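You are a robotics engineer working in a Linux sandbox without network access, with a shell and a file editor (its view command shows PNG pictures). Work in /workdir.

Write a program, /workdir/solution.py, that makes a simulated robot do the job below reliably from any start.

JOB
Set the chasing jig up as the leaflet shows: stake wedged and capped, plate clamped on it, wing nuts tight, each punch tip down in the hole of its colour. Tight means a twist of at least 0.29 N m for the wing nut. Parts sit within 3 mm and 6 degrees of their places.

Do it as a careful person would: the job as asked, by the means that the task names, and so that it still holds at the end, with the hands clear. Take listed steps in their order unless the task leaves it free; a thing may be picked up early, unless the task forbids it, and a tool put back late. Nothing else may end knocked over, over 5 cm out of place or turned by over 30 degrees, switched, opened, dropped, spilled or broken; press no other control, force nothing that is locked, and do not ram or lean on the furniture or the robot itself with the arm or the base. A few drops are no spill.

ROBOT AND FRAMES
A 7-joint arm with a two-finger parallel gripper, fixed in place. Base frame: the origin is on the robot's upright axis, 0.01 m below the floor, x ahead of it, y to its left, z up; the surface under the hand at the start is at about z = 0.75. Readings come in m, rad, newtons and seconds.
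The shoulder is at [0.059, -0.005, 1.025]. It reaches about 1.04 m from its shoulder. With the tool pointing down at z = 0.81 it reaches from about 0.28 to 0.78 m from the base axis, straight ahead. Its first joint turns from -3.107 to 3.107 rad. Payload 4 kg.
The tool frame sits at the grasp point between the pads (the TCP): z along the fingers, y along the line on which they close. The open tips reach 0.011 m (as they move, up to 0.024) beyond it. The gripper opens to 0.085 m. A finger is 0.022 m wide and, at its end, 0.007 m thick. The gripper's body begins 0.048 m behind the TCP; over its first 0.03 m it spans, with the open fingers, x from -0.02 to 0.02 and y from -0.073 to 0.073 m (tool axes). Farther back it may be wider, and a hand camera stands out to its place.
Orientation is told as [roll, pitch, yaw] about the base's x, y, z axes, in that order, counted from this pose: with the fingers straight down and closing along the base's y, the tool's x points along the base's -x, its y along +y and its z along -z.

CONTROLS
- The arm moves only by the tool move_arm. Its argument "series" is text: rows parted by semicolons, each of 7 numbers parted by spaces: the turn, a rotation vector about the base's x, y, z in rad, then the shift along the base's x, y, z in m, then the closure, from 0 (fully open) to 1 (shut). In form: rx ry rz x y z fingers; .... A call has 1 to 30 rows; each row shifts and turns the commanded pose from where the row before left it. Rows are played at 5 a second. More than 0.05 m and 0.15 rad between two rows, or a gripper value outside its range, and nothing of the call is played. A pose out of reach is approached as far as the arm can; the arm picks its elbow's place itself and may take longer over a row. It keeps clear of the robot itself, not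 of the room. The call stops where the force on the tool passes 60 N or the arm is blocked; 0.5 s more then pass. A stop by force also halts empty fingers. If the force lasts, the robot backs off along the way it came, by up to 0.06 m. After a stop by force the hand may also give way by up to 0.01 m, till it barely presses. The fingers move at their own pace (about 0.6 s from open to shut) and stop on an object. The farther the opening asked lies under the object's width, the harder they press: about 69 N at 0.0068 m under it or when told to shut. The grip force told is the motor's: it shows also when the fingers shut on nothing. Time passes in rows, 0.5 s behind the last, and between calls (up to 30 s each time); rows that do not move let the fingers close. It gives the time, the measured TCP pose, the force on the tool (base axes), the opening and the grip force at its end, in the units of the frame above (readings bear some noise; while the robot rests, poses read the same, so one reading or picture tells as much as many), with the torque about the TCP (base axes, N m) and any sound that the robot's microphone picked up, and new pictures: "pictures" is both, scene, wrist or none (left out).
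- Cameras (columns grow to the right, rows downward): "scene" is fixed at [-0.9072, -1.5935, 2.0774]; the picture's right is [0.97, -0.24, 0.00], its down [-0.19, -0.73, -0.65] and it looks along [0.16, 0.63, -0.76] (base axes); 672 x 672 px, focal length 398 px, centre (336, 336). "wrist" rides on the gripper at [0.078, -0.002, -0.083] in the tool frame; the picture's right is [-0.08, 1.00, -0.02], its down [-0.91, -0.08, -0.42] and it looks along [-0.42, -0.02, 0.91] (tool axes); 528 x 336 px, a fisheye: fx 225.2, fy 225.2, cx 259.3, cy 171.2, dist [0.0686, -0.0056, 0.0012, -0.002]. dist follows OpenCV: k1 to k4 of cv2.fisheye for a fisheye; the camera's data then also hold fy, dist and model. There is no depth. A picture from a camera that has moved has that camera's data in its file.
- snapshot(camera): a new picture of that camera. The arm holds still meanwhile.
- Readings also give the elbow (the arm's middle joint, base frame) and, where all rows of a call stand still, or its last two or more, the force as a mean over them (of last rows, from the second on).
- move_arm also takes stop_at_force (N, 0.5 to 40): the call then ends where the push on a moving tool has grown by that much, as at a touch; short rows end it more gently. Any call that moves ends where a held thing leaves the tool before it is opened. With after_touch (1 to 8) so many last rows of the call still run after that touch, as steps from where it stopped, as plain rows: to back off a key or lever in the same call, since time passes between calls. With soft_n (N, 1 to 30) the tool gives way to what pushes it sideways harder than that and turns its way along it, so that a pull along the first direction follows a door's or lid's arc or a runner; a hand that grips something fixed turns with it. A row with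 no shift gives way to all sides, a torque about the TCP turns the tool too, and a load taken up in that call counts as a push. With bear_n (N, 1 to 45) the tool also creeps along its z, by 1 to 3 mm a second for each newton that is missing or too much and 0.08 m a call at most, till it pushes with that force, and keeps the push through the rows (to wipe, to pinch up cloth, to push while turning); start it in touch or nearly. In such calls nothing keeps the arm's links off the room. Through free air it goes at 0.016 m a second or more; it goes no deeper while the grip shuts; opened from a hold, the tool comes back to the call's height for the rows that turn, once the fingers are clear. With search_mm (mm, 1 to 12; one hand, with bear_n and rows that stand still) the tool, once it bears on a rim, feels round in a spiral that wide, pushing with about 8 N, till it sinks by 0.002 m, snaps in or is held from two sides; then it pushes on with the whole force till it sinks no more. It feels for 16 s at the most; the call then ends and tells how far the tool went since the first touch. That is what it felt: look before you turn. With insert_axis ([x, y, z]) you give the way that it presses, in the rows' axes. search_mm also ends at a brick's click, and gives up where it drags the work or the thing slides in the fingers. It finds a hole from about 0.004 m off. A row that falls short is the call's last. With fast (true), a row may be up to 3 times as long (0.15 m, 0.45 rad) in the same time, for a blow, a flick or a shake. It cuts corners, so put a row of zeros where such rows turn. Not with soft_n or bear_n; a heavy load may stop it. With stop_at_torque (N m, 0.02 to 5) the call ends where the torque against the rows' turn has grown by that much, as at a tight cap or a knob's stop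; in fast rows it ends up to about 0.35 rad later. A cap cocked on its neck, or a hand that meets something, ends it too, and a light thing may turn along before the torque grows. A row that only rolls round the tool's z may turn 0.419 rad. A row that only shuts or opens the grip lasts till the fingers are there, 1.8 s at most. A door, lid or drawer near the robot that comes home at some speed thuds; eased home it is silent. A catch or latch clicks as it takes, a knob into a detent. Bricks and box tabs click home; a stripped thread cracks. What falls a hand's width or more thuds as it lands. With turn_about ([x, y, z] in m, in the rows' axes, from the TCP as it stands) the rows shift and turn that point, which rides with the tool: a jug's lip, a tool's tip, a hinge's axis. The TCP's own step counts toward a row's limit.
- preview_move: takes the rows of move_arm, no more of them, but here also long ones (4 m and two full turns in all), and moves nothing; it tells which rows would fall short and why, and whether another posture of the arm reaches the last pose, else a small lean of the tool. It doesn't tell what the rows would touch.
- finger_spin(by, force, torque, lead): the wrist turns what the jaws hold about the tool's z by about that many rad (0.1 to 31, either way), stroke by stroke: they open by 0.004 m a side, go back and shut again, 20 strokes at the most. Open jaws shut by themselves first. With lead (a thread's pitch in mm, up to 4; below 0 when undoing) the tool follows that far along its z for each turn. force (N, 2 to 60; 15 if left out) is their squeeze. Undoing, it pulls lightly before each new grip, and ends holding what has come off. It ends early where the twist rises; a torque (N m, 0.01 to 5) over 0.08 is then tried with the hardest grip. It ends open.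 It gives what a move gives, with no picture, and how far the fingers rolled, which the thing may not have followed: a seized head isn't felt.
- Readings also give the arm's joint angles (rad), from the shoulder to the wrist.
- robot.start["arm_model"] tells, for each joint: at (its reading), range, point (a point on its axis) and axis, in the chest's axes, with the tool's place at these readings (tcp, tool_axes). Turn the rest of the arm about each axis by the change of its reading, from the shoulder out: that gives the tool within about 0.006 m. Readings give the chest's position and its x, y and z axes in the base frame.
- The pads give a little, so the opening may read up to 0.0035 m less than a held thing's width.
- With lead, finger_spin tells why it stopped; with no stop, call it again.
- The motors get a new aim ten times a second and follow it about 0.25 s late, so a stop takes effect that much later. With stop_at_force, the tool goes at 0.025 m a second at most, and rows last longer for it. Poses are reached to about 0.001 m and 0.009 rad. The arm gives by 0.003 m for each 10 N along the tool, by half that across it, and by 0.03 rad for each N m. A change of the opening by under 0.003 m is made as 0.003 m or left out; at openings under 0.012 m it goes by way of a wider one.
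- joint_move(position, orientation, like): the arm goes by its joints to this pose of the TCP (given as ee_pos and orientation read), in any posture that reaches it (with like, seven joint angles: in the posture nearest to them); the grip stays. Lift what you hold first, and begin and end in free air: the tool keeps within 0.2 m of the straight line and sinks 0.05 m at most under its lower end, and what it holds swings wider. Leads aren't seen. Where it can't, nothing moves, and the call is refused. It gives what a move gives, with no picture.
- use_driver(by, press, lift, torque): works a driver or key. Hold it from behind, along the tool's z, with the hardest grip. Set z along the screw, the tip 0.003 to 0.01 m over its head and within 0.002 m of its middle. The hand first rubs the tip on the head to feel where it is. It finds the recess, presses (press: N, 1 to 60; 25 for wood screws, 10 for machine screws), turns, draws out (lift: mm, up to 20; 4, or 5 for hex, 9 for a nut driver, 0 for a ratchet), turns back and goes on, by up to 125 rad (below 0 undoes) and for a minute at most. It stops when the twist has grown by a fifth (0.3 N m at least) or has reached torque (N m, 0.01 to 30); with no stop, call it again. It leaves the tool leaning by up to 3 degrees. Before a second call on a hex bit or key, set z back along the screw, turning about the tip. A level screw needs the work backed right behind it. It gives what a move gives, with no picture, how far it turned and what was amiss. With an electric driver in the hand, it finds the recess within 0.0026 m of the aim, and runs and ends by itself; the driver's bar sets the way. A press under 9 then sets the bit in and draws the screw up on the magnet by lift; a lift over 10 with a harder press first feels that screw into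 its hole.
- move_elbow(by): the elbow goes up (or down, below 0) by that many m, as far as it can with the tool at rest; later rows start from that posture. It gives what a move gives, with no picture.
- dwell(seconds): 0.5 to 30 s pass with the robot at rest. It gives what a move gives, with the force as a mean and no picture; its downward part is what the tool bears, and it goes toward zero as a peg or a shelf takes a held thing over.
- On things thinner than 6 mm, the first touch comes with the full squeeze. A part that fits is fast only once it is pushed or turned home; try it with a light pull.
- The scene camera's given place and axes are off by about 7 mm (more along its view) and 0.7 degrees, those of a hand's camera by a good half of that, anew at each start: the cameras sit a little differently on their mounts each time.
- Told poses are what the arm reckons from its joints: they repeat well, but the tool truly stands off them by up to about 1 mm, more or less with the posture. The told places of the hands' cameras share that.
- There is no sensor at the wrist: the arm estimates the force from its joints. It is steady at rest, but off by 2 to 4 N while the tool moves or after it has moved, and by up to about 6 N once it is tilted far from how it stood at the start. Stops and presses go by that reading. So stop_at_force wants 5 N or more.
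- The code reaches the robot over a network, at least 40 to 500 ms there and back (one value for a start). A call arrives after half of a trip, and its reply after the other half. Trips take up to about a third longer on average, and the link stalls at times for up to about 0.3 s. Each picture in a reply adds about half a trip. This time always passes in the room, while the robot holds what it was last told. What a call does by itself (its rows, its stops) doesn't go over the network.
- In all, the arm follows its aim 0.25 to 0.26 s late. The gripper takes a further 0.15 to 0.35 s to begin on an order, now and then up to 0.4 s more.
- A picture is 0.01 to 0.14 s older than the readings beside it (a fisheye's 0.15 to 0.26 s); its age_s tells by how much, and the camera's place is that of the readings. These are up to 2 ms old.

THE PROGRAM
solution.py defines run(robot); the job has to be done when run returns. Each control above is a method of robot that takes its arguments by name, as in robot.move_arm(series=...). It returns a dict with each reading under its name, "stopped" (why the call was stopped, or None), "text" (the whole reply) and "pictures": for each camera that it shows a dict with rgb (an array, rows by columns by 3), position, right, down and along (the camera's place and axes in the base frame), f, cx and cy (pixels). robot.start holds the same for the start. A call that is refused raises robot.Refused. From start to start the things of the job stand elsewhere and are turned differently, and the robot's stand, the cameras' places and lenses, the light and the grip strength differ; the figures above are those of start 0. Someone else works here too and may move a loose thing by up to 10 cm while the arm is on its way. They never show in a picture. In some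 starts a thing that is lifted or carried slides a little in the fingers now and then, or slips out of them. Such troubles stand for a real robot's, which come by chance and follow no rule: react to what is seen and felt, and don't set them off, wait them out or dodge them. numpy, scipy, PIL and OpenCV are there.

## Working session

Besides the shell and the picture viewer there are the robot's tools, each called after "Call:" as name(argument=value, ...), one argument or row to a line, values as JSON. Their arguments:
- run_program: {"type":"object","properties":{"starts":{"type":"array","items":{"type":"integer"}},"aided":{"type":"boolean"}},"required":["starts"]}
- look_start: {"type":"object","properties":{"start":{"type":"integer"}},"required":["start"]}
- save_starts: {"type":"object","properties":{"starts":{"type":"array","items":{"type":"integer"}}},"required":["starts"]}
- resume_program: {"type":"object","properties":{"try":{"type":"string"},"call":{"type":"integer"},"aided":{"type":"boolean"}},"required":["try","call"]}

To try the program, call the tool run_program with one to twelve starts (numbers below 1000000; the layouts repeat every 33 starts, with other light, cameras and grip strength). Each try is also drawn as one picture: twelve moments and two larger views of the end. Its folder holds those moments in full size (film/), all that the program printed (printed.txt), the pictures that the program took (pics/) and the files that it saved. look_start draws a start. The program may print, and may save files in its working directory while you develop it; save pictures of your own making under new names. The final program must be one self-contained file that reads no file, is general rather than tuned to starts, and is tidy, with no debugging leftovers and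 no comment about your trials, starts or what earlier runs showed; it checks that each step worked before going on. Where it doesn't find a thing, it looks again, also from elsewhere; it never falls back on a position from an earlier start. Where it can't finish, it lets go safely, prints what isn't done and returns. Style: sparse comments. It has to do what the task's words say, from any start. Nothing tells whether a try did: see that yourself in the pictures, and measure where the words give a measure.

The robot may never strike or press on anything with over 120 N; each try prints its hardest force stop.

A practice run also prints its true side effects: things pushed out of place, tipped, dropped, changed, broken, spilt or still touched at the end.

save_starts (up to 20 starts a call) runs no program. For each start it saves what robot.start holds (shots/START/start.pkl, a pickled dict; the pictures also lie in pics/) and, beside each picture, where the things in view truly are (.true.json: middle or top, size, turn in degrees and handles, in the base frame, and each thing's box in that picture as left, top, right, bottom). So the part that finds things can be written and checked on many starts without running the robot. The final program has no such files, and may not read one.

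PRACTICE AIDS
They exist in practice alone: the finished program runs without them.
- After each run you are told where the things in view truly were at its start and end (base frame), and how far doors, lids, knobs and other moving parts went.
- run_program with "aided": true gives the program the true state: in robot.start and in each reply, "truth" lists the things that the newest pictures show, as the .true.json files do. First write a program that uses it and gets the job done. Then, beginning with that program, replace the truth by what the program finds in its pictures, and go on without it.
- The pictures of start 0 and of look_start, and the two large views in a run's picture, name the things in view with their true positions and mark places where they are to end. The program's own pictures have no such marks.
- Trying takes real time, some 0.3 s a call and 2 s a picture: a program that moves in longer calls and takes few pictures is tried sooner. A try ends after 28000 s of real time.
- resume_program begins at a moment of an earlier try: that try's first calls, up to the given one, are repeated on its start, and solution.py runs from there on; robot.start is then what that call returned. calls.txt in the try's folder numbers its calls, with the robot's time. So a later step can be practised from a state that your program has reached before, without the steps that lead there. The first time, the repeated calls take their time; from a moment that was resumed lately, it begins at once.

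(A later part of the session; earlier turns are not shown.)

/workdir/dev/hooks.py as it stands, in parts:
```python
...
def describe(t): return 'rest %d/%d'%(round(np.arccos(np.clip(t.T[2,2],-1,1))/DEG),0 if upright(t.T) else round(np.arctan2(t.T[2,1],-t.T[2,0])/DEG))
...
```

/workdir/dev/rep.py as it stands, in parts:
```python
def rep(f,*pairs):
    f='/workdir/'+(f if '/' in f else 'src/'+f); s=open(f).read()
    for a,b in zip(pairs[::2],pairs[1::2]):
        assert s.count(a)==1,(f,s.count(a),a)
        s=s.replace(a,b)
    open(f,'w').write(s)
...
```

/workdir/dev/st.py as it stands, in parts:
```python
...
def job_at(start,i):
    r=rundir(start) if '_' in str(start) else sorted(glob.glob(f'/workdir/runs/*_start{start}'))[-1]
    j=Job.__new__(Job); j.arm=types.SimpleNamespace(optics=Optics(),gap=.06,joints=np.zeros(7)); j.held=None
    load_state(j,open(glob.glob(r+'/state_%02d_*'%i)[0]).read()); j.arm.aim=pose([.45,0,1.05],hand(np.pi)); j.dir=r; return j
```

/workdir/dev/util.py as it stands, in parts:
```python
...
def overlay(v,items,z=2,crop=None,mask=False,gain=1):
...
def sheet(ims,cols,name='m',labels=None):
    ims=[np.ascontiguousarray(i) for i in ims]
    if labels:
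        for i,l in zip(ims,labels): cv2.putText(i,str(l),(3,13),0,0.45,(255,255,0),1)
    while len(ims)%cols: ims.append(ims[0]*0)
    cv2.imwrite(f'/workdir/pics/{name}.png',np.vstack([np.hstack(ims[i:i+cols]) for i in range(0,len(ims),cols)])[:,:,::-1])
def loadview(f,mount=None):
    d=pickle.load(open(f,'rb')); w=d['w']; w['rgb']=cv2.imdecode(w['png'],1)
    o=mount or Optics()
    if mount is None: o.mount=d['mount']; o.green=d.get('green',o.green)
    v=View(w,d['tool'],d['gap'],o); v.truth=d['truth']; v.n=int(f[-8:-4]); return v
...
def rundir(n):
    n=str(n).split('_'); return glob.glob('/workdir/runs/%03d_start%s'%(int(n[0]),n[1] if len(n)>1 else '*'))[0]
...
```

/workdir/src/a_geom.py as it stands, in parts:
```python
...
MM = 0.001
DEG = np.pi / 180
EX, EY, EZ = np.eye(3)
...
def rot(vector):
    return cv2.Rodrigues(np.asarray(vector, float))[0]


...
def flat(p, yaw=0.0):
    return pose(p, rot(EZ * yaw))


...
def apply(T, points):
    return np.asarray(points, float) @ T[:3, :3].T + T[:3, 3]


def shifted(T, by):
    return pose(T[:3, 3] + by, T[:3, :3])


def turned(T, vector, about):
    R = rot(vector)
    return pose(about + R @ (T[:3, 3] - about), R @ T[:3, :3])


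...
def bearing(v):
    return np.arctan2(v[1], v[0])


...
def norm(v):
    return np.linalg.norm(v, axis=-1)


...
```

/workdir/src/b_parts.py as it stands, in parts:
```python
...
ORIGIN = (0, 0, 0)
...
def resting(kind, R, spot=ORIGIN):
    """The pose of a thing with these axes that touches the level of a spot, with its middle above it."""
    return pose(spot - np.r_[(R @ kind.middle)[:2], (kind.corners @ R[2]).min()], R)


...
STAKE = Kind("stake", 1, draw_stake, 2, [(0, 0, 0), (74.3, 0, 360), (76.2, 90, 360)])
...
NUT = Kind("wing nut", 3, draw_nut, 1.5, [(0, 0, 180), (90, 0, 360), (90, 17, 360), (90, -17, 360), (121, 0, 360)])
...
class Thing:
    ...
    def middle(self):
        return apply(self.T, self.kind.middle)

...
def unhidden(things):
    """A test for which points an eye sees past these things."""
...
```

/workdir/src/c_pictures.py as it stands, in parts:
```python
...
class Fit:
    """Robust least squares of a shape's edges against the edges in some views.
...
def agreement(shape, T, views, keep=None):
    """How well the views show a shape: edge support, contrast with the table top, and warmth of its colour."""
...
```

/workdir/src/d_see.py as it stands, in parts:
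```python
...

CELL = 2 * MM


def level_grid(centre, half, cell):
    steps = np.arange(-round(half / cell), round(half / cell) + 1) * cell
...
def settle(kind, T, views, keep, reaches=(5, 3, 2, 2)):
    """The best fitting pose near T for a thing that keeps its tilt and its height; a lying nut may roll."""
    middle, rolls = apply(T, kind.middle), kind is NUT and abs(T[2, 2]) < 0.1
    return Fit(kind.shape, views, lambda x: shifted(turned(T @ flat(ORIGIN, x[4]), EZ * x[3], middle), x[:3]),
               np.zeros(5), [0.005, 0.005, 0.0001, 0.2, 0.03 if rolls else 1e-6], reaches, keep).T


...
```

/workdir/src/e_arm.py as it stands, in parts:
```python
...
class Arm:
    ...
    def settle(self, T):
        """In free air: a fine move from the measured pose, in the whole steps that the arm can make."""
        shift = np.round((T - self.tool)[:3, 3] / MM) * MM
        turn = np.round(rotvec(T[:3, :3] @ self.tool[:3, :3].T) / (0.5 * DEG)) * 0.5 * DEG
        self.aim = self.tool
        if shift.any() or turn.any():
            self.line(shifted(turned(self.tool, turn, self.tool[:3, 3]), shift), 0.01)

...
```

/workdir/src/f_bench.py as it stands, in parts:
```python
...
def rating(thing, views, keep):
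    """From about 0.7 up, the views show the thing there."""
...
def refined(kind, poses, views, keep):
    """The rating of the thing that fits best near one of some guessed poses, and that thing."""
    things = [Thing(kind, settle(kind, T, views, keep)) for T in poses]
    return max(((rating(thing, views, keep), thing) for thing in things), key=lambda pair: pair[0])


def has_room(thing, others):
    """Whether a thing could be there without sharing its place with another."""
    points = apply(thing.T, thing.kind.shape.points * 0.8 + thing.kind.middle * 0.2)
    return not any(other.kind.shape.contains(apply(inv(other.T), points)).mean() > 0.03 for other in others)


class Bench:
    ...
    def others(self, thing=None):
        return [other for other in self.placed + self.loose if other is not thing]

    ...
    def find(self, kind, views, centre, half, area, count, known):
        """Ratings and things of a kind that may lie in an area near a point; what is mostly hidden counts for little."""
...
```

```bash
cd /workdir; ls runs/045_start112 | head -30; cat dev/sum.sh; head -40 runs/045_start112/log.txt; cat dev/hooks.py
```

```text
calls.txt
film
film.png
log.txt
pics
printed.txt
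solution.py
state_02_34.bin
trace.txt
v0004.pkl
v0006.pkl
v0008.pkl
v0010.pkl
v0012.pkl
v0014.pkl
v0016.pkl
v0018.pkl
v0020.pkl
v0022.pkl
v0024.pkl
v0026.pkl
v0028.pkl
v0030.pkl
v0032.pkl
v0034.pkl
v0036.pkl
v0038.pkl
v0042.pkl
v0046.pkl
v0048.pkl
#!/bin/bash
# sum.sh RUNNUMBER : troubles and last step of each start
for d in /workdir/runs/$(printf %03d $1)_start*; do echo "## $(basename $d): $(grep "] =====" $d/log.txt | tail -1 | cut -c1-70)"; grep -E "TROUBLE|DROPPED|SLID|searched|Error|again${2:+|$2}" $d/log.txt | cut -c1-150 | head -${3:-14}; done
[0] ===== 0 find the jig t 0.0 cpu 0
[18] jig [0.5126 0.0072 0.736 ] 1.3188132135640818 1.0996475361550815
[18] ===== 1 find the parts t 49.5 cpu 2
[34] stock [('plate', np.float64(1.28)), ('keeper', np.float64(1.02)), ('punch stand', np.float64(1.02)), ('punch', np.int64(0)), ('punch', np.int64(3)), ('punch', np.int64(2)), ('punch', np.int64(1)), ('cap', np.float64(1.38)), ('stake', np.float64(0.76)), ('wedge', np.float64(1.29)), ('dog', np.float64(1.14)), ('dog', np.float64(1.12)), ('dog', np.float64(1.0)), ('wing nut', np.float64(0.87)), ('wing nut', np.float64(0.82)), ('wing nut', np.float64(0.77))]
[34] ===== 2 set the stake t 88.8 cpu 44
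[36] TROUBLE the stake is not where it was
[65] stock [('plate', np.float64(1.26)), ('punch stand', np.float64(1.02)), ('punch', np.int64(0)), ('punch', np.int64(3)), ('punch', np.int64(2)), ('punch', np.int64(1)), ('keeper', np.float64(0.99)), ('cap', np.float64(1.36)), ('wedge', np.float64(1.29)), ('dog', np.float64(1.17)), ('dog', np.float64(1.14)), ('wing nut', np.float64(0.87)), ('dog', np.float64(0.87)), ('wing nut', np.float64(0.82)), ('wing nut', np.float64(0.61))]
[82] stock [('plate', np.float64(1.25)), ('punch stand', np.float64(1.07)), ('punch', np.int64(0)), ('punch', np.int64(3)), ('punch', np.int64(2)), ('punch', np.int64(1)), ('keeper', np.float64(1.04)), ('cap', np.float64(1.38)), ('wedge', np.float64(1.3)), ('dog', np.float64(1.16)), ('dog', np.float64(1.12)), ('dog', np.float64(0.89)), ('wing nut', np.float64(0.86)), ('wing nut', np.float64(0.71)), ('wing nut', np.float64(0.61))]
[82] TROUBLE no stake was found
[99] stock [('plate', np.float64(1.26)), ('keeper', np.float64(1.05)), ('punch stand', np.float64(0.98)), ('punch', np.int64(0)), ('punch', np.int64(3)), ('punch', np.int64(2)), ('punch', np.int64(1)), ('cap', np.float64(1.38)), ('wedge', np.float64(1.24)), ('dog', np.float64(1.07)), ('dog', np.float64(0.99)), ('dog', np.float64(0.96)), ('wing nut', np.float64(0.78)), ('wing nut', np.float64(0.7))]
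[99] TROUBLE no stake was found
[117] stock [('plate', np.float64(1.28)), ('punch stand', np.float64(1.02)), ('punch', np.int64(0)), ('punch', np.int64(3)), ('punch', np.int64(2)), ('punch', np.int64(1)), ('keeper', np.float64(0.99)), ('cap', np.float64(1.37)), ('wedge', np.float64(1.25)), ('dog', np.float64(1.12)), ('dog', np.float64(1.03)), ('dog', np.float64(0.97)), ('wing nut', np.float64(0.84)), ('wing nut', np.float64(0.77)), ('wing nut', np.float64(0.62))]
[117] TROUBLE no stake was found
[133] stock [('plate', np.float64(1.28)), ('keeper', np.float64(1.14)), ('punch stand', np.float64(1.08)), ('punch', np.int64(0)), ('punch', np.int64(3)), ('punch', np.int64(2)), ('punch', np.int64(1)), ('cap', np.float64(1.4)), ('wedge', np.float64(1.27)), ('dog', np.float64(1.05)), ('dog', np.float64(1.03)), ('dog', np.float64(0.97)), ('wing nut', np.float64(0.78)), ('wing nut', np.float64(0.78)), ('wing nut', np.float64(0.74))]
[133] TROUBLE no stake was found
[150] stock [('plate', np.float64(1.29)), ('punch stand', np.float64(1.17)), ('punch', np.int64(0)), ('punch', np.int64(3)), ('punch', np.int64(2)), ('punch', np.int64(1)), ('keeper', np.float64(1.1)), ('cap', np.float64(1.4)), ('wedge', np.float64(1.28)), ('dog', np.float64(1.15)), ('dog', np.float64(1.14)), ('dog', np.float64(1.0)), ('wing nut', np.float64(0.86)), ('wing nut', np.float64(0.78))]
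[150] TROUBLE no stake was found
[167] stock [('plate', np.float64(1.29)), ('punch stand', np.float64(1.04)), ('punch', np.int64(0)), ('punch', np.int64(3)), ('punch', np.int64(2)), ('punch', np.int64(1)), ('keeper', np.float64(0.97)), ('cap', np.float64(1.39)), ('wedge', np.float64(1.25)), ('dog', np.float64(1.09)), ('dog', np.float64(1.02)), ('dog', np.float64(0.96)), ('wing nut', np.float64(0.78)), ('wing nut', np.float64(0.78)), ('wing nut', np.float64(0.64))]
[167] TROUBLE no stake was found
[184] stock [('plate', np.float64(1.3)), ('keeper', np.float64(1.09)), ('punch stand', np.float64(1.08)), ('punch', np.int64(0)), ('punch', np.int64(3)), ('punch', np.int64(2)), ('punch', np.int64(1)), ('cap', np.float64(1.4)), ('wedge', np.float64(1.29)), ('dog', np.float64(1.08)), ('dog', np.float64(0.98)), ('dog', np.float64(0.97)), ('wing nut', np.float64(0.8)), ('wing nut', np.float64(0.7)), ('wing nut', np.float64(0.7))]
[184] TROUBLE no stake was found
[203] stock [('plate', np.float64(1.32)), ('punch stand', np.float64(1.06)), ('punch', np.int64(0)), ('punch', np.int64(3)), ('punch', np.int64(2)), ('punch', np.int64(1)), ('keeper', np.float64(1.0)), ('cap', np.float64(1.39)), ('wedge', np.float64(1.26)), ('dog', np.float64(1.12)), ('dog', np.float64(1.06)), ('dog', np.float64(0.81)), ('wing nut', np.float64(0.79)), ('wing nut', np.float64(0.73)), ('wing nut', np.float64(0.69))]
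[203] TROUBLE no stake was found
[222] stock [('plate', np.float64(1.28)), ('keeper', np.float64(1.05)), ('punch stand', np.float64(0.99)), ('punch', np.int64(0)), ('punch', np.int64(3)), ('punch', np.int64(2)), ('punch', np.int64(1)), ('cap', np.float64(1.39)), ('stake', np.float64(0.61)), ('wedge', np.float64(1.3)), ('dog', np.float64(1.12)), ('dog', np.float64(1.12)), ('wing nut', np.float64(0.92)), ('dog', np.float64(0.9)), ('wing nut', np.float64(0.89))]
[222] TROUBLE no stake was found
[222] Traceback (most recent call last):
  File "solution.py", line 1669, in fit_part
    self.fit_thing(self.nearest(self.bench.loose, kind, goals[0]), goals, depth)
                   ~~~~~~~~~~~~^^^^^^^^^^^^^^^^^^^^^^^^^^^^^^^^^^
  File "solution.py", line 1636, in nearest
    raise Trouble(f"no {kind.name} was found")
<run_path>.Trouble: no stake was found

[223] ===== end t 920.0

# ---- dev hooks
import pickle, time
np.set_printoptions(precision=4,suppress=True,linewidth=200)
_log=open('log.txt','w'); _calls=[0]; _truth=[None]
def log(*a): print('[%d]'%_calls[0],*a,file=_log,flush=True)
class Spy:
    def __init__(s,r): s._r=r; s.start=r.start; s.Refused=r.Refused; s._f=open('trace.txt','w'); _truth[0]=r.start.get('truth')
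    def __getattr__(s,n):
        f=getattr(s._r,n)
        def g(**k):
            _calls[0]+=1
            try: d=f(**k)
            except s.Refused as e:
                print(_calls[0],n,'REFUSED',e,file=s._f,flush=True); raise
            if d.get('truth'): _truth[0]=d['truth']
            o={a:b for a,b in k.items() if a!='series'}
            if 'series' in k:
                r=np.array([[float(x) for x in row.split()] for row in k['series'].split(';')]); o['n']=len(r); o['d']=(r[:,3:6].sum(0)*1000).round(1).tolist(); o['g']=round(float(85*(1-r[-1,6])),1)
            skip=('text','truth','pictures','chest position','chest axes','elbow','wrist','scene','time')
            print(_calls[0],n,o,'->',' '.join(f'{a[:12]}={b}' for a,b in d.items() if a not in skip and b is not None),file=s._f,flush=True)
            return d
        return g
_look=Arm.look
def _saved_look(self):
    v=_look(self); v.n=_calls[0]
    w=dict(self.reply['pictures']['wrist']); w['png']=cv2.imencode('.png',w.pop('rgb'))[1]
    pickle.dump(dict(w=w,tool=v.tool,gap=v.gap,mount=v.optics.mount.copy(),green=v.optics.green,truth=self.reply.get('truth')),open('v%04d.pkl'%_calls[0],'wb'))
    return v
Arm.look=_saved_look
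def truth(name): return [t for t in _truth[0] or [] if name in t['name']]
def tr(name,near=None):
    L=truth(name)
    if near is not None and L: L=[min(L,key=lambda t:norm(np.array(t['centre'])-near))]
    return [(t['centre'],t['yaw'],t['tilt'],t['foot_top_z']) for t in L]
TN={'keeper':'keeper','stake':'steel','wedge':'wedge','cap':'cap','plate':'plate','dog':'dog','wing nut':'nut','punch stand':'stand','punch':'banded'}
def terr(t):
    L=[x for x in _truth[0] or [] if TN[t.kind.name] in x['name']]
    if not L: return ''
    x=min(L,key=lambda x:norm(x['centre']-t.middle)); y=yaw_of(t.T) if abs(t.T[2,2])>.7 else bearing(t.T[:3,2])
    return '| err %s yaw %.1f tilt %s %s'%(((t.middle-x['centre'])*1000).round(1),wrap(y-x['yaw']*DEG,np.pi/2)/DEG,x['tilt'],x['name'][:3] if t.kind is PUNCH else '')
def describe(t): return 'rest %d/%d'%(round(np.arccos(np.clip(t.T[2,2],-1,1))/DEG),0 if upright(t.T) else round(np.arctan2(t.T[2,1],-t.T[2,0])/DEG))
def draw(view,things):
    pickle.dump((JIG.mm/MM,[(t.kind.name,t.T) for t in things]),open('d%04d.pkl'%view.n,'wb'))
import zlib,base64,traceback
def save_state(job,i):
    b=job.bench; th=lambda L:[(t.kind.name,{k:v for k,v in vars(t).items() if k!='kind'}) for t in L]
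    d=dict(i=i,s=JIG.mm/MM,optics=vars(job.arm.optics),closure=job.arm.closure,job={k:v for k,v in vars(job).items() if k not in('arm','bench','views','held')},
        bench={k:v for k,v in vars(b).items() if k not in('grid','placed','loose')},placed=th(b.placed),loose=th(b.loose),
        views=[({k:x for k,x in vars(v).items() if k in('told','tool','gap','focal','centre','lens','n')},cv2.imencode('.jpg',v.rgb.astype(np.uint8))[1]) for v in job.views])
    open('state_%02d_%d.bin'%(i,_calls[0]),'wb').write(base64.b64encode(zlib.compress(pickle.dumps(d))))
def load_state(job,text):
    d=pickle.loads(zlib.decompress(base64.b64decode(text))); K={k.name:k for k in KINDS}
    for k in KINDS: k.resize(d['s'])
    def th(L):
        out=[Thing(K[n],v['T']) for n,v in L]
        for t,(n,v) in zip(out,L): vars(t).update(v)
        return out
    vars(job.arm.optics).update(d['optics']); job.arm.closure=d['closure']; vars(job).update(d['job'])
    job.bench=Bench.__new__(Bench); job.bench.grid=level_grid(d['bench']['jig'][:3,3],0.85,CELL); vars(job.bench).update(d['bench']); job.bench.placed=th(d['placed']); job.bench.loose=th(d['loose']); job.views=[]
    for a,j in d['views']:
        v=View.__new__(View); vars(v).update(a); v.rgb=cv2.imdecode(j,1).astype(np.float32); v.optics=job.arm.optics; job.views.append(v)
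    if 'ring_colours' in d['job']:
        job.bench.ring_colours=unit(np.array(d['job']['ring_colours']))
        for t in job.bench.loose:
            if t.kind is PUNCH: t.hole=job.bench.hole_for(t,job.views)
    return d['i']
STATE=None

def keep_case(job,view):
    h=job.held
    pickle.dump(dict(s=JIG.mm/MM,kind=h.thing.kind.name,hold=h.hold,ref=getattr(h,'ref',None),n=view.n,others=[(t.kind.name,t.T) for t in job.bench.others(h.thing)]),open('c%04d.pkl'%view.n,'wb'))
LAST=99
def dev_begin(job,steps):
    return steps[:LAST][load_state(job,STATE) if STATE else 0:]
def dev_step(job,steps):
    i=[n for n,_ in job.steps()].index(steps[0][0])
    if i==1: log('jig',job.bench.jig[:3,3],yaw_of(job.bench.jig)/DEG,JIG.mm/MM)
    if i>1: save_state(job,i)
    log('=====',i,steps[0][0],'t',job.arm.reply['time'],'cpu',round(time.process_time()))
def dev_end(job):
    log('===== end t',job.arm.reply['time'])
    if _truth[0] and hasattr(job,'bench'):
        with contextlib.suppress(Trouble):
            job.arm.jaws(OPEN); job.look_down(apply(job.bench.jig,[0,-.03,.1]),(.3,))
        for t in job.bench.placed[1:]: log('END',t.kind.name,terr(t))
```

```bash
cd /workdir; cat dev/show.py; cat dev/util.py; python3 dev/show.py 045_start112 2 1.6 36 38 42 46 2>&1 | tail -3
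```

```text
# usage: show.py RUN cols zoom [view numbers...]
exec(open('/workdir/dev/util.py').read())
r=rundir(sys.argv[1]); fs=[f'{r}/v{int(n):04d}.pkl' for n in sys.argv[4:]] or sorted(glob.glob(r+'/v*.pkl'))
V=[loadview(f) for f in fs]; sheet([overlay(v,[],float(sys.argv[3])) for v in V],int(sys.argv[2]),labels=[v.n for v in V])
import sys,glob,pickle,functools,time,json
for f in sorted(glob.glob('/workdir/src/[a-y]_*.py')): exec(compile(open(f).read(),f,'exec'))
np.set_printoptions(precision=4,suppress=True,linewidth=160)
def tool_of(d): return pose(d['ee_pos'],Rotation.from_euler('xyz',d['orientation']).as_matrix()@TOOL_DOWN)
def told(w):
    u,_,vt=np.linalg.svd(np.array([w['right'],w['down'],w['along']]).T); return pose(w['position'],u@vt)
def oldview(f,start,mount,gap=0.085):
    st=pickle.load(open(f'/workdir/shots/{start}/start.pkl','rb'))
    X=inv(told(st['pictures']['wrist']))@tool_of(st)
    w=pickle.load(open(f,'rb'))['pictures']['wrist']
    return View(w,told(w)@X,gap,mount)
def overlay(v,items,z=2,crop=None,mask=False,gain=1):
    im=np.clip(v.rgb*gain,0,255).astype(np.uint8)
    x0=y0=0
    if crop is not None:
        c,h=crop; c=v.project(c); x0=int(np.clip(c[0]-h,0,528-2*h)); y0=int(np.clip(c[1]-h,0,336-2*h)); im=im[y0:y0+2*h,x0:x0+2*h]
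    im=cv2.resize(im,None,fx=z,fy=z,interpolation=cv2.INTER_CUBIC)
    for sh,T,s in items:
        i,_=sh.visible(apply(inv(T),v.eye)/s)
        for u in v.project(apply(T,sh.points[i]*s)):
            cv2.circle(im,tuple(np.round(((u-[x0,y0]+.5)*z-.5)*8).astype(int)),7,(0,255,255),-1,cv2.LINE_AA,3)
    if mask:
        cs,_=cv2.findContours((v.clear>0).astype(np.uint8),cv2.RETR_LIST,cv2.CHAIN_APPROX_NONE)
        cv2.polylines(im,[((c-[x0,y0]+.5)*z).astype(np.int32) for c in cs],True,(255,0,255))
    return np.ascontiguousarray(im[::-1,::-1])
def sheet(ims,cols,name='m',labels=None):
    ims=[np.ascontiguousarray(i) for i in ims]
    if labels:
        for i,l in zip(ims,labels): cv2.putText(i,str(l),(3,13),0,0.45,(255,255,0),1)
    while len(ims)%cols: ims.append(ims[0]*0)
    cv2.imwrite(f'/workdir/pics/{name}.png',np.vstack([np.hstack(ims[i:i+cols]) for i in range(0,len(ims),cols)])[:,:,::-1])
def loadview(f,mount=None):
    d=pickle.load(open(f,'rb')); w=d['w']; w['rgb']=cv2.imdecode(w['png'],1)
    o=mount or Optics()
    if mount is None: o.mount=d['mount']; o.green=d.get('green',o.green)
    v=View(w,d['tool'],d['gap'],o); v.truth=d['truth']; v.n=int(f[-8:-4]); return v
def lastrun(k=1): return sorted(glob.glob('/workdir/runs/*'),key=lambda s:int(s.split('/')[-1].split('_')[0]))[-k]
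def rundir(n):
    n=str(n).split('_'); return glob.glob('/workdir/runs/%03d_start%s'%(int(n[0]),n[1] if len(n)>1 else '*'))[0]
def ortho(v,T,half,px=400,grid=5,gain=1):
    g=(np.arange(px)-px/2+.5)/px*2*half
    X,Y=np.meshgrid(g,-g); P=apply(T,np.stack([X,Y,0*X],-1)*MM)
    im=np.clip(cv2.remap(v.rgb,v.project(P).astype(np.float32),None,cv2.INTER_CUBIC)*gain,0,255).astype(np.uint8)
    if grid:
      for x in np.arange(-(half//grid)*grid,half,grid):
        for y in np.arange(-(half//grid)*grid,half,grid):
            cv2.circle(im,(int(px/2+x*px/2/half),int(px/2-y*px/2/half)),2 if x==0 or y==0 else 1,(255,0,255) if x==0 or y==0 else (0,255,255),-1)
    return im
def alltruth(V,start=None):
    T={}
    L=[t for v in V for t in v.truth or []]
    if start is not None and start<33:
        for c in ('scene','wrist'): L+=json.load(open(f'/workdir/shots/{start}/pics/000_{c}.true.json'))['things']
    for t in L: T[(t['name'],round(t['centre'][0],2),round(t['centre'][1],2))]=t
    return list(T.values())
def survey_run(r):
    mount=Optics(); V=[loadview(f,mount) for f in sorted(glob.glob(rundir(r)+'/v*.pkl'))]; JIG.resize(1)
    F=max([Fit(JIG.shape,[V[0]],sized_pose,g,[.02,.02,.003,.1,.1],[8,6,4,3]) for g in jig_guesses(V[0],.745)],key=lambda f:f.quality)
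    F=Fit(JIG.shape,V,sized_pose,np.r_[F.x,np.zeros(6)],[.01,.01,.02,.05,.05]+[.004]*3+[.007]*3,[10,8,6,4,3,2,2],calibrate=True)
    mount.mount=F.x[5:]
    for v in V: del v.clear
    mount.green=np.median([v.table_colour() for v in V],0)
    for k in KINDS: k.resize(F.x[4])
    return V,flat(F.x[:3],F.x[3]),F.x[4]
TN={'keeper':'keeper','stake':'steel','wedge':'wedge','cap':'cap','plate':'plate','dog':'dog','nut':'nut','wing nut':'nut','stand':'stand','punch stand':'stand','punch':'banded'}
def nearest(TT,kind,p):
    L=[t for t in TT if TN[kind.name] in t['name']]
    if not L: return None,np.ones(3)*9
    t=min(L,key=lambda t:norm(t['centre']-p)); return t,(p-t['centre'])
SURVEYS=['13_0','13_13']+['14_%d'%s for s in (2,6,7,8,11,16,18,19,21,24,26,27)]
    r=rundir(sys.argv[1]); fs=[f'{r}/v{int(n):04d}.pkl' for n in sys.argv[4:]] or sorted(glob.glob(r+'/v*.pkl'))
  File "<string>", line 39, in rundir
IndexError: list index out of range
```

```bash
cd /workdir; python3 dev/show.py 45_112 2 1.6 36 38 42 46 2>&1 | tail -3
```

```text
(no output)
```

View /workdir/pics/m.png

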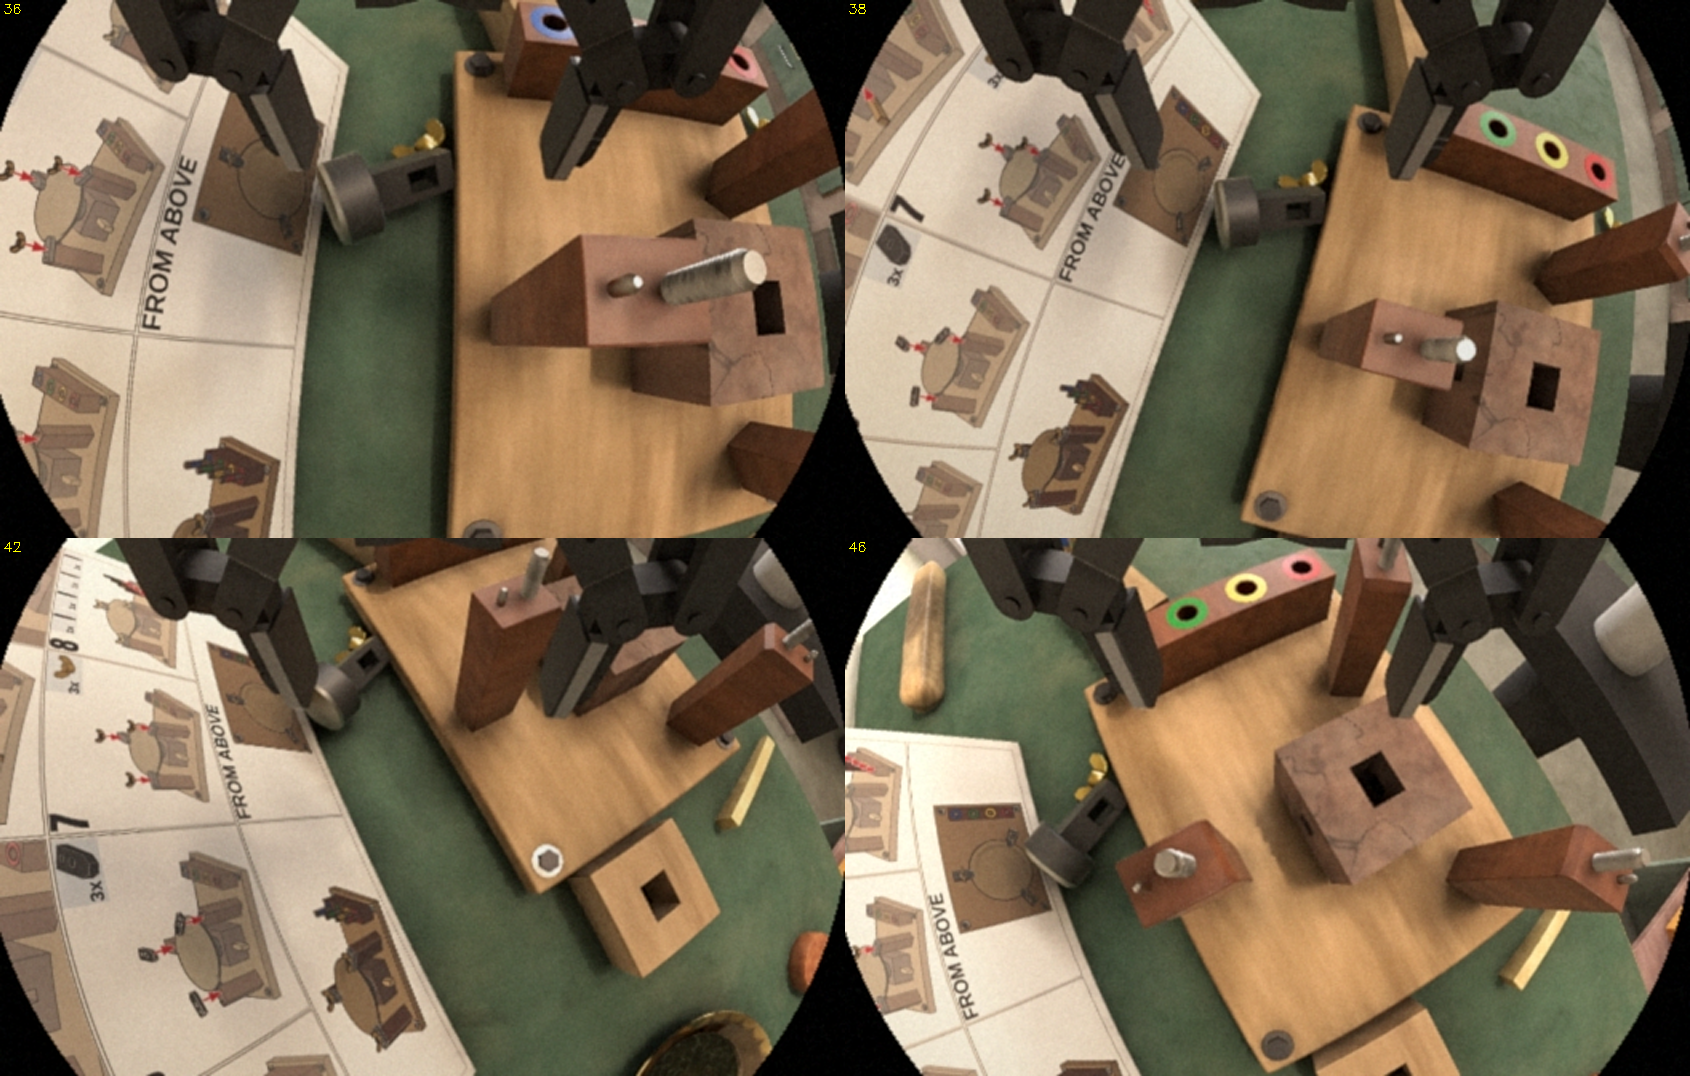

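```bash
cd /workdir; sed -n 33,37p runs/045_start112/trace.txt | cut -c1-330; cat dev/st.py; cat > /tmp/a.py <<'E'
exec(open('/workdir/dev/util.py').read())
r=rundir('45_112')
for n in (4,18,24,26,28,30,32,34,36,38,46):
    v=loadview(f'{r}/v{n:04d}.pkl')
    print(n,[(t['centre'],t['yaw'],t['tilt'],t['size']) for t in v.truth if 'steel' in t['name']], v.tool[:3,3])
v=loadview(f'{r}/v0036.pkl')
for t in v.truth: print(t)
E
python3 /tmp/a.py
```

```text
33 joint_move {'position': [0.3690582449867515, -0.2338475198665483, 0.9678372391628239], 'orientation': [0.0, 0.17453292519943298, -2.356194490192345], 'like': [-0.7868623677216129, 0.2698006303397983, 5.732727866448546e-17, 1.8275063569382628, -0.20115980048849208, 1.0533465186683362, 1.672814145457533]} -> ee_pos=[0.3693, -0.
34 move_arm {'pictures': 'wrist', 'n': 1, 'd': [0.0, 0.0, 0.0], 'g': 85.0} -> ee_pos=[0.3695, -0.2339, 0.9676] orientation=[0.002, 0.175, -2.358] ft_force=[-0.8, 1.4, -0.1] mean force=[-0.85, 1.39, -0.2] torque=[-0.41, -0.17, -0.12] finger_gap=0.0853 grip_force=0.0 joint angles=[-0.812, 0.271, -0.026, 1.827, -0.194, 1.051, 1.665
35 joint_move {'position': [0.6829042345837729, -0.044233511031777646, 0.8581473096995541], 'orientation': [0.0, 0.17453292519943298, -1.5707963267948966], 'like': [-0.15601338511430957, 0.9305178833634112, 4.630887522901126e-17, 1.009571355254239, -0.18275535128786954, 1.234164626251387, 1.7901480886267145]} -> ee_pos=[0.6827, 
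36 move_arm {'pictures': 'wrist', 'n': 1, 'd': [0.0, 0.0, 0.0], 'g': 85.0} -> ee_pos=[0.6826, -0.0444, 0.8583] orientation=[0.002, 0.175, -1.567] ft_force=[-1.2, 0.5, -0.6] mean force=[-1.2, 0.57, -0.64] torque=[0.05, -0.18, -0.1] finger_gap=0.0853 grip_force=0.1 joint angles=[-0.161, 0.929, -0.005, 1.012, -0.178, 1.232, 1.792] 
37 joint_move {'position': [0.6968933957527721, -0.041692633340702, 0.9078694479822803], 'orientation': [1.1102230246251565e-16, 0.17453292519943298, -1.3089969389957479], 'like': [-0.14285093540591845, 0.9704262632917618, -1.4673551083287655e-16, 0.7603342906281663, -0.16095981654148478, 1.4813059132085804, 1.995525857882157]} 
exec(open('/workdir/dev/util.py').read())
import os,types
os.chdir('/tmp'); exec(open('/workdir/dev/hooks.py').read()); os.chdir('/workdir')
def log(*a): print(*a)
def job_at(start,i):
    r=rundir(start) if '_' in str(start) else sorted(glob.glob(f'/workdir/runs/*_start{start}'))[-1]
    j=Job.__new__(Job); j.arm=types.SimpleNamespace(optics=Optics(),gap=.06,joints=np.zeros(7)); j.held=None
    load_state(j,open(glob.glob(r+'/state_%02d_*'%i)[0]).read()); j.arm.aim=pose([.45,0,1.05],hand(np.pi)); j.dir=r; return j
4 [([0.686, 0.021, 0.777], 32.0, 0, [0.053, 0.053, 0.082])] [0.4169 0.0109 1.046 ]
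18 [([0.686, 0.021, 0.777], 32.0, 0, [0.053, 0.053, 0.082])] [ 0.5307 -0.0655  0.9808]
24 [([0.686, 0.021, 0.777], 32.0, 0, [0.053, 0.053, 0.082])] [0.6682 0.2885 0.9533]
26 [([0.686, 0.021, 0.777], 32.0, 0, [0.053, 0.053, 0.082])] [0.6738 0.0621 0.9677]
28 [([0.686, 0.021, 0.777], 32.0, 0, [0.053, 0.053, 0.082])] [ 0.6674 -0.1772  0.9679]
30 [([0.686, 0.021, 0.777], 32.0, 0, [0.053, 0.053, 0.082])] [ 0.6618 -0.387   0.9534]
32 [([0.686, 0.021, 0.777], 32.0, 0, [0.053, 0.053, 0.082])] [ 0.4609 -0.422   0.9677]
34 [([0.686, 0.021, 0.777], 32.0, 0, [0.053, 0.053, 0.082])] [ 0.3695 -0.2339  0.9676]
36 [([0.708, -0.072, 0.759], 108.0, 79, [0.053, 0.053, 0.082])] [ 0.6826 -0.0444  0.8583]
38 [([0.708, -0.072, 0.759], 108.0, 79, [0.053, 0.053, 0.082])] [ 0.6966 -0.0413  0.9081]
46 [([0.708, -0.072, 0.759], 108.0, 79, [0.053, 0.053, 0.082])] [ 0.5597 -0.0318  0.9085]
{'name': 'round steel stake', 'centre': [0.708, -0.072, 0.759], 'size': [0.053, 0.053, 0.082], 'yaw': 108.0, 'tilt': 79, 'foot_top_z': [0.715, 0.804]}
{'name': 'pale wedge', 'centre': [0.395, 0.183, 0.747], 'size': [0.013, 0.134, 0.022], 'yaw': 106.0, 'tilt': 0, 'foot_top_z': [0.736, 0.758]}
{'name': 'leather cap', 'centre': [0.42, 0.387, 0.746], 'size': [0.062, 0.062, 0.019], 'yaw': -169.0, 'tilt': 0, 'foot_top_z': [0.736, 0.755]}
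{'name': 'fish scale plate', 'centre': [0.607, 0.407, 0.746], 'size': [0.175, 0.171, 0.02], 'yaw': 173.0, 'tilt': 0, 'foot_top_z': [0.736, 0.756]}
{'name': 'clamp dog', 'centre': [0.427, -0.541, 0.741], 'size': [0.055, 0.024, 0.011], 'yaw': 108.0, 'tilt': 0, 'foot_top_z': [0.736, 0.747]}
{'name': 'clamp dog', 'centre': [0.431, -0.23, 0.741], 'size': [0.055, 0.024, 0.011], 'yaw': -100.0, 'tilt': 0, 'foot_top_z': [0.736, 0.747]}
{'name': 'clamp dog', 'centre': [0.572, -0.464, 0.741], 'size': [0.055, 0.024, 0.011], 'yaw': -19.0, 'tilt': 0, 'foot_top_z': [0.736, 0.747]}
{'name': 'red banded punch', 'centre': [0.637, -0.373, 0.795], 'size': [0.013, 0.013, 0.105], 'yaw': 17.0, 'tilt': 0, 'foot_top_z': [0.742, 0.847]}
{'name': 'yellow banded punch', 'centre': [0.601, -0.236, 0.795], 'size': [0.013, 0.013, 0.105], 'yaw': -92.0, 'tilt': 0, 'foot_top_z': [0.742, 0.847]}
{'name': 'green banded punch', 'centre': [0.613, -0.282, 0.795], 'size': [0.013, 0.013, 0.105], 'yaw': 59.0, 'tilt': 0, 'foot_top_z': [0.742, 0.847]}
{'name': 'blue banded punch', 'centre': [0.625, -0.327, 0.795], 'size': [0.013, 0.013, 0.105], 'yaw': 113.0, 'tilt': 0, 'foot_top_z': [0.742, 0.847]}
{'name': 'wing nut', 'centre': [0.552, -0.532, 0.745], 'size': [0.043, 0.017, 0.022], 'yaw': 165.0, 'tilt': 90, 'foot_top_z': [0.736, 0.753]}
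{'name': 'wing nut', 'centre': [0.689, -0.113, 0.745], 'size': [0.043, 0.017, 0.022], 'yaw': 46.0, 'tilt': 90, 'foot_top_z': [0.736, 0.753]}
{'name': 'wing nut', 'centre': [0.358, -0.18, 0.745], 'size': [0.043, 0.017, 0.022], 'yaw': -23.0, 'tilt': 90, 'foot_top_z': [0.736, 0.753]}
{'name': 'leaflet', 'centre': [0.86, 0.033, 0.878], 'size': [0.45, 0.206, 0.284], 'yaw': -91.0, 'tilt': 0, 'foot_top_z': [0.736, 1.02]}
{'name': 'stake keeper', 'centre': [0.581, 0.201, 0.757], 'size': [0.086, 0.086, 0.043], 'yaw': -89.0, 'tilt': 0, 'foot_top_z': [0.736, 0.779]}
```

```bash
cd /workdir; cat > /tmp/a.py <<'E'
exec(open('/workdir/dev/st.py').read())
j=job_at('45_112',2); b=j.bench
V=[loadview(f'{j.dir}/v{n:04d}.pkl') for n in (36,38,42,46,48)]
st=[t for t in b.loose if t.kind is STAKE][0]
keep=unhidden(b.others(st))
ims=[]
for rest,_ in STAKE.rests[1:]:
    T=flat([.708,-.072,b.z],18*DEG)@rest
    T=settle(STAKE,T,V,keep)
    t=Thing(STAKE,T)
    print(t.middle,bearing(T[:3,2])/DEG,[round(rating(t,[v],keep),2) for v in V],agreement(STAKE.shape,T,V,keep),has_room(t,b.others(st)))
    ims+=[overlay(v,[(STAKE.shape,T,1)],3,(t.middle,60),gain=1.6) for v in V]
sheet(ims,5)
for k in range(2,6):
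  c=np.r_[st.middle[:2],b.z]; known=b.others(st)
  relief, near = np.maximum(b.relief(known), b.z), norm(b.grid[..., :2] - c[:2]) < .16
  print([(round(s,2),t.middle.round(3),describe(t)) for s,t in b.find(STAKE,V[1:k],c,.16,(relief==b.z)&near,3,known)])
E
python3 /tmp/a.py
```

```text
[ 0.705  -0.0702  0.7573] 20.525141986381335 [np.float64(0.49), np.float64(0.49), np.float64(0.6), np.float64(0.5), np.float64(0.52)] (np.float64(0.3735953106270083), np.float32(0.2864666), array([0.1977, 0.0769])) True
[ 0.7053 -0.0711  0.758 ] 21.978974969924298 [np.float64(0.54), np.float64(0.53), np.float64(0.58), np.float64(0.54), np.float64(0.49)] (np.float64(0.39368315079438676), np.float32(0.28520805), array([0.2025, 0.087 ])) True
[(np.float64(0.41), array([0.77 , 0.142, 0.776]), 'rest 0/0'), (np.float64(0.31), array([0.761, 0.007, 0.776]), 'rest 0/0'), (np.float64(0.16), array([ 0.715, -0.041,  0.776]), 'rest 0/0'), (np.float64(0.48), array([ 0.704, -0.069,  0.757]), 'rest 74/0'), (np.float64(0.2), array([0.769, 0.134, 0.757]), 'rest 74/0'), (np.float64(0.12), array([ 0.761, -0.014,  0.757]), 'rest 74/0'), (np.float64(0.4), array([ 0.705, -0.066,  0.758]), 'rest 76/90'), (np.float64(0.17), array([ 0.818, -0.046,  0.758]), 'rest 76/90'), (np.float64(0.21), array([0.768, 0.131, 0.758]), 'rest 76/90')]
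[(np.float64(0.34), array([0.773, 0.146, 0.776]), 'rest 0/0'), (np.float64(0.08), array([ 0.715, -0.042,  0.776]), 'rest 0/0'), (np.float64(0.12), array([ 0.767, -0.076,  0.776]), 'rest 0/0'), (np.float64(0.52), array([ 0.704, -0.07 ,  0.757]), 'rest 74/0'), (np.float64(0.35), array([0.781, 0.135, 0.757]), 'rest 74/0'), (np.float64(0.46), array([ 0.705, -0.067,  0.758]), 'rest 76/90'), (np.float64(0.38), array([0.782, 0.135, 0.758]), 'rest 76/90'), (np.float64(0.17), array([0.766, 0.082, 0.758]), 'rest 76/90'), (np.float64(0.15), array([0.768, 0.083, 0.758]), 'rest 76/90'), (np.float64(0.07), array([0.759, 0.094, 0.758]), 'rest 76/90')]
[(np.float64(0.34), array([0.773, 0.146, 0.776]), 'rest 0/0'), (np.float64(0.14), array([ 0.773, -0.043,  0.776]), 'rest 0/0'), (np.float64(-0.04), array([ 0.766, -0.076,  0.776]), 'rest 0/0'), (np.float64(0.52), array([ 0.705, -0.069,  0.757]), 'rest 74/0'), (np.float64(0.35), array([0.781, 0.135, 0.757]), 'rest 74/0'), (np.float64(0.43), array([ 0.705, -0.067,  0.758]), 'rest 76/90'), (np.float64(0.38), array([0.782, 0.135, 0.758]), 'rest 76/90'), (np.float64(0.19), array([ 0.678, -0.103,  0.758]), 'rest 76/90')]
[(np.float64(0.34), array([0.773, 0.146, 0.776]), 'rest 0/0'), (np.float64(0.05), array([ 0.775, -0.05 ,  0.776]), 'rest 0/0'), (np.float64(0.07), array([ 0.773, -0.089,  0.776]), 'rest 0/0'), (np.float64(0.52), array([ 0.705, -0.069,  0.757]), 'rest 74/0'), (np.float64(0.35), array([0.781, 0.135, 0.757]), 'rest 74/0'), (np.float64(0.28), array([ 0.754, -0.048,  0.757]), 'rest 74/0'), (np.float64(0.49), array([ 0.704, -0.069,  0.758]), 'rest 76/90'), (np.float64(0.28), array([ 0.754, -0.048,  0.758]), 'rest 76/90'), (np.float64(0.38), array([0.782, 0.135, 0.758]), 'rest 76/90')]
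```

View /workdir/pics/m.png

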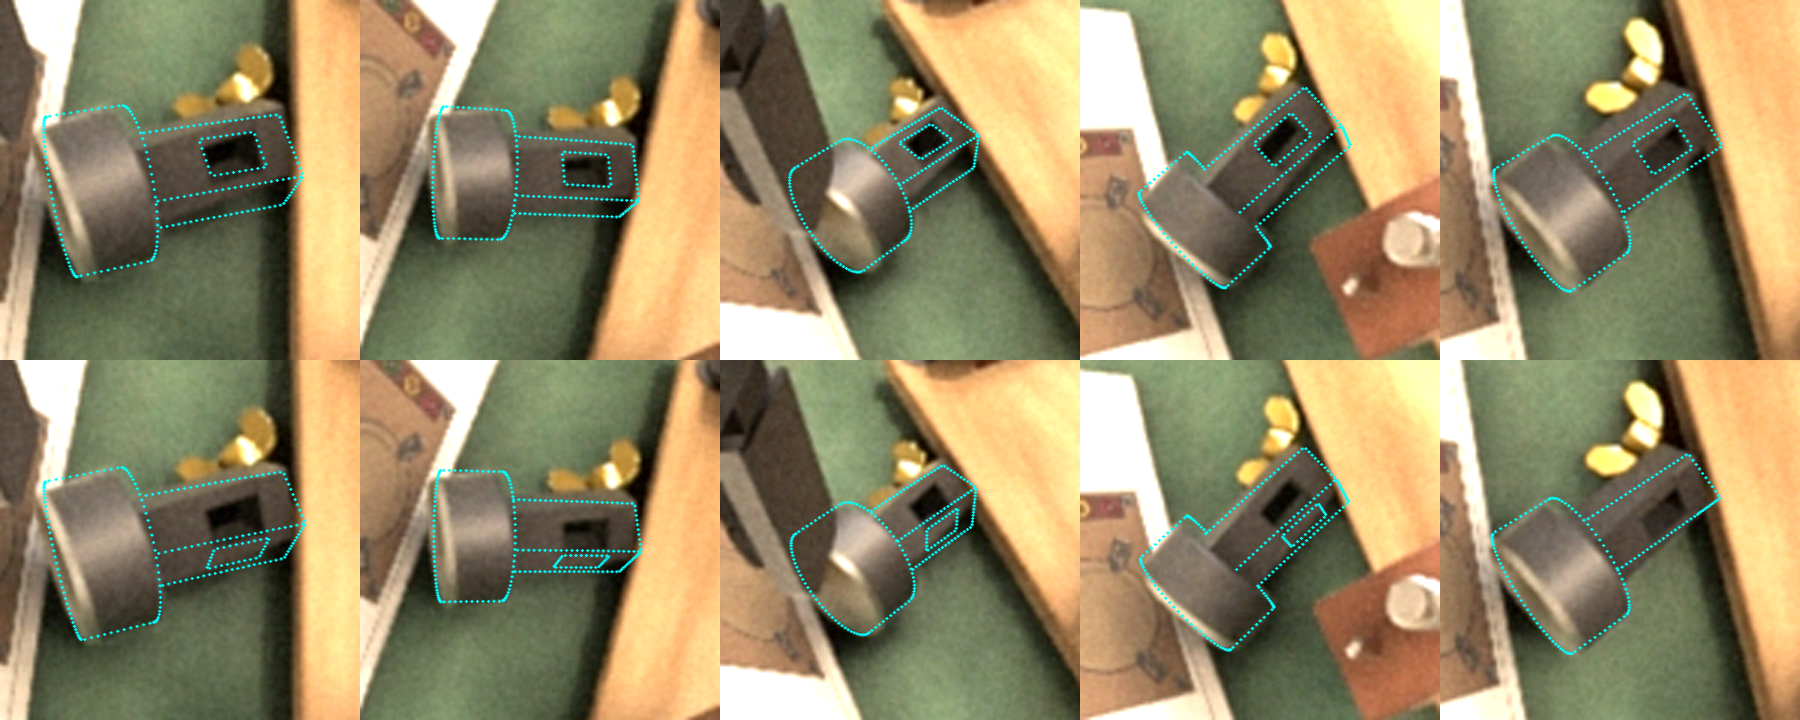

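```bash
cd /workdir; grep -l "the stake is not where" runs/*/log.txt; grep -h -o "TROUBLE the .* is not where it was" runs/0[2-4]*/log.txt | sort | uniq -c; cat dev/rep.py; cat > /tmp/e.py <<'E'
exec(open('/workdir/dev/rep.py').read())
rep('d_see.py','''    """The best fitting pose near T for a thing that keeps its tilt and its height; a lying nut may roll."""
    middle, rolls = apply(T, kind.middle), kind is NUT and abs(T[2, 2]) < 0.1
    return Fit(kind.shape, views, lambda x: shifted(turned(T @ flat(ORIGIN, x[4]), EZ * x[3], middle), x[:3]),
               np.zeros(5), [0.005, 0.005, 0.0001, 0.2, 0.03 if rolls else 1e-6], reaches, keep).T
''','''    """The best fitting pose near T. A thing keeps its height and tilt, unless it lies on a round side."""
    def place(x):
        return shifted(turned(T @ flat(ORIGIN, x[3]), np.cross(EZ, T[:3, 2]) * x[4] + EZ * x[5], middle), x[:3])

    middle = apply(T, kind.middle)
    play = ROLLING[kind] if kind in ROLLING and abs(T[2, 2]) < 0.4 else (1e-4, 1e-6, 1e-6)
    return Fit(kind.shape, views, place, np.zeros(6), [0.005, 0.005, *play, 0.2], reaches, keep).T
''','''CELL = 2 * MM
''','''CELL = 2 * MM
# How far the height, roll and tilt of a lying thing may be off its rest.
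ROLLING = {NUT: (1e-4, 0.03, 1e-6), STAKE: (3e-4, 0.3, 0.01)}
''')
E
python3 /tmp/e.py; cat > /tmp/a.py <<'E'
exec(open('/workdir/dev/st.py').read())
j=job_at('45_112',2); b=j.bench
V=[loadview(f'{j.dir}/v{n:04d}.pkl') for n in (36,38,42,46,48)]
st=[t for t in b.loose if t.kind is STAKE][0]
keep=unhidden(b.others(st))
ims=[]
for sp in range(0,180,15):
    T=flat([.708,-.072,b.z],18*DEG)@resting(STAKE,rot(EY*77*DEG)@rot(EZ*sp*DEG))
    one=[round(refined(STAKE,[T],[v],keep)[0],2) for v in V]
    T=settle(STAKE,T,V,keep)
    t=Thing(STAKE,T)
    print(sp,t.middle,round(bearing(T[:3,2])/DEG),describe(t),np.round([rating(t,[v],keep) for v in V],2),np.array(one),round((t.floor-b.z)/MM,1))
    ims.append((rating(t,V,keep),[overlay(v,[(STAKE.shape,T,1)],3,(t.middle,60),gain=1.6) for v in V]))
sheet(max(ims,key=lambda a:a[0])[1],5)
E
python3 /tmp/a.py
```

```text
runs/029_start5/log.txt
runs/039_start101/log.txt
runs/045_start112/log.txt
      6 TROUBLE the cap is not where it was
      8 TROUBLE the dog is not where it was
     14 TROUBLE the punch is not where it was
      3 TROUBLE the stake is not where it was
      2 TROUBLE the wedge is not where it was
     32 TROUBLE the wing nut is not where it was
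def rep(f,*pairs):
    f='/workdir/'+(f if '/' in f else 'src/'+f); s=open(f).read()
    for a,b in zip(pairs[::2],pairs[1::2]):
        assert s.count(a)==1,(f,s.count(a),a)
        s=s.replace(a,b)
    open(f,'w').write(s)
def cut(f,a,b,new):
    """replace from the start of a up to the start of b (None: the end)"""
    f='/workdir/'+(f if '/' in f else 'src/'+f); s=open(f).read()
    assert s.count(a)==1,(f,s.count(a),a)
    i=s.index(a); j=s.index(b,i+1) if b else len(s)
    open(f,'w').write(s[:i]+new+s[j:])
0 [ 0.7061 -0.0718  0.7585] 25 rest 78/-6 [0.66 0.66 0.54 0.65 0.58] [0.61 0.7  0.63 0.63 0.8 ] -0.1
15 [ 0.7061 -0.0715  0.7586] 25 rest 78/1 [0.64 0.64 0.51 0.65 0.59] [0.63 0.69 0.62 0.56 0.68] 0.0
30 [ 0.707  -0.0719  0.7601] 27 rest 78/27 [0.62 0.68 0.54 0.59 0.75] [0.52 0.66 0.62 0.48 0.74] 0.4
45 [ 0.7054 -0.0711  0.7612] 24 rest 78/42 [0.57 0.57 0.57 0.58 0.58] [0.52 0.72 0.65 0.44 0.78] 0.5
60 [ 0.7066 -0.0709  0.7607] 26 rest 77/60 [0.67 0.64 0.67 0.55 0.71] [0.64 0.61 0.66 0.64 0.8 ] -0.0
75 [ 0.7063 -0.0701  0.7596] 25 rest 78/68 [0.63 0.66 0.69 0.59 0.62] [0.6  0.64 0.68 0.5  0.81] -0.6
90 [ 0.7062 -0.0712  0.7583] 25 rest 77/79 [0.65 0.64 0.63 0.65 0.64] [0.61 0.67 0.6  0.49 0.64] -0.6
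105 [ 0.7061 -0.0713  0.7598] 25 rest 78/96 [0.62 0.65 0.49 0.62 0.61] [0.6  0.68 0.51 0.65 0.58] 1.2
120 [ 0.7066 -0.0716  0.7608] 27 rest 77/118 [0.62 0.68 0.51 0.6  0.76] [0.38 0.7  0.54 0.53 0.79] 0.0
135 [ 0.707  -0.0719  0.7608] 28 rest 78/134 [0.76 0.77 0.71 0.66 0.84] [0.67 0.77 0.71 0.69 0.83] -0.0
150 [ 0.7071 -0.0721  0.7602] 28 rest 78/134 [0.77 0.78 0.72 0.67 0.84] [0.76 0.77 0.71 0.68 0.84] -0.5
165 [ 0.7066 -0.0713  0.7583] 26 rest 77/149 [0.71 0.7  0.72 0.67 0.79] [0.64 0.78 0.75 0.54 0.85] -1.9
```

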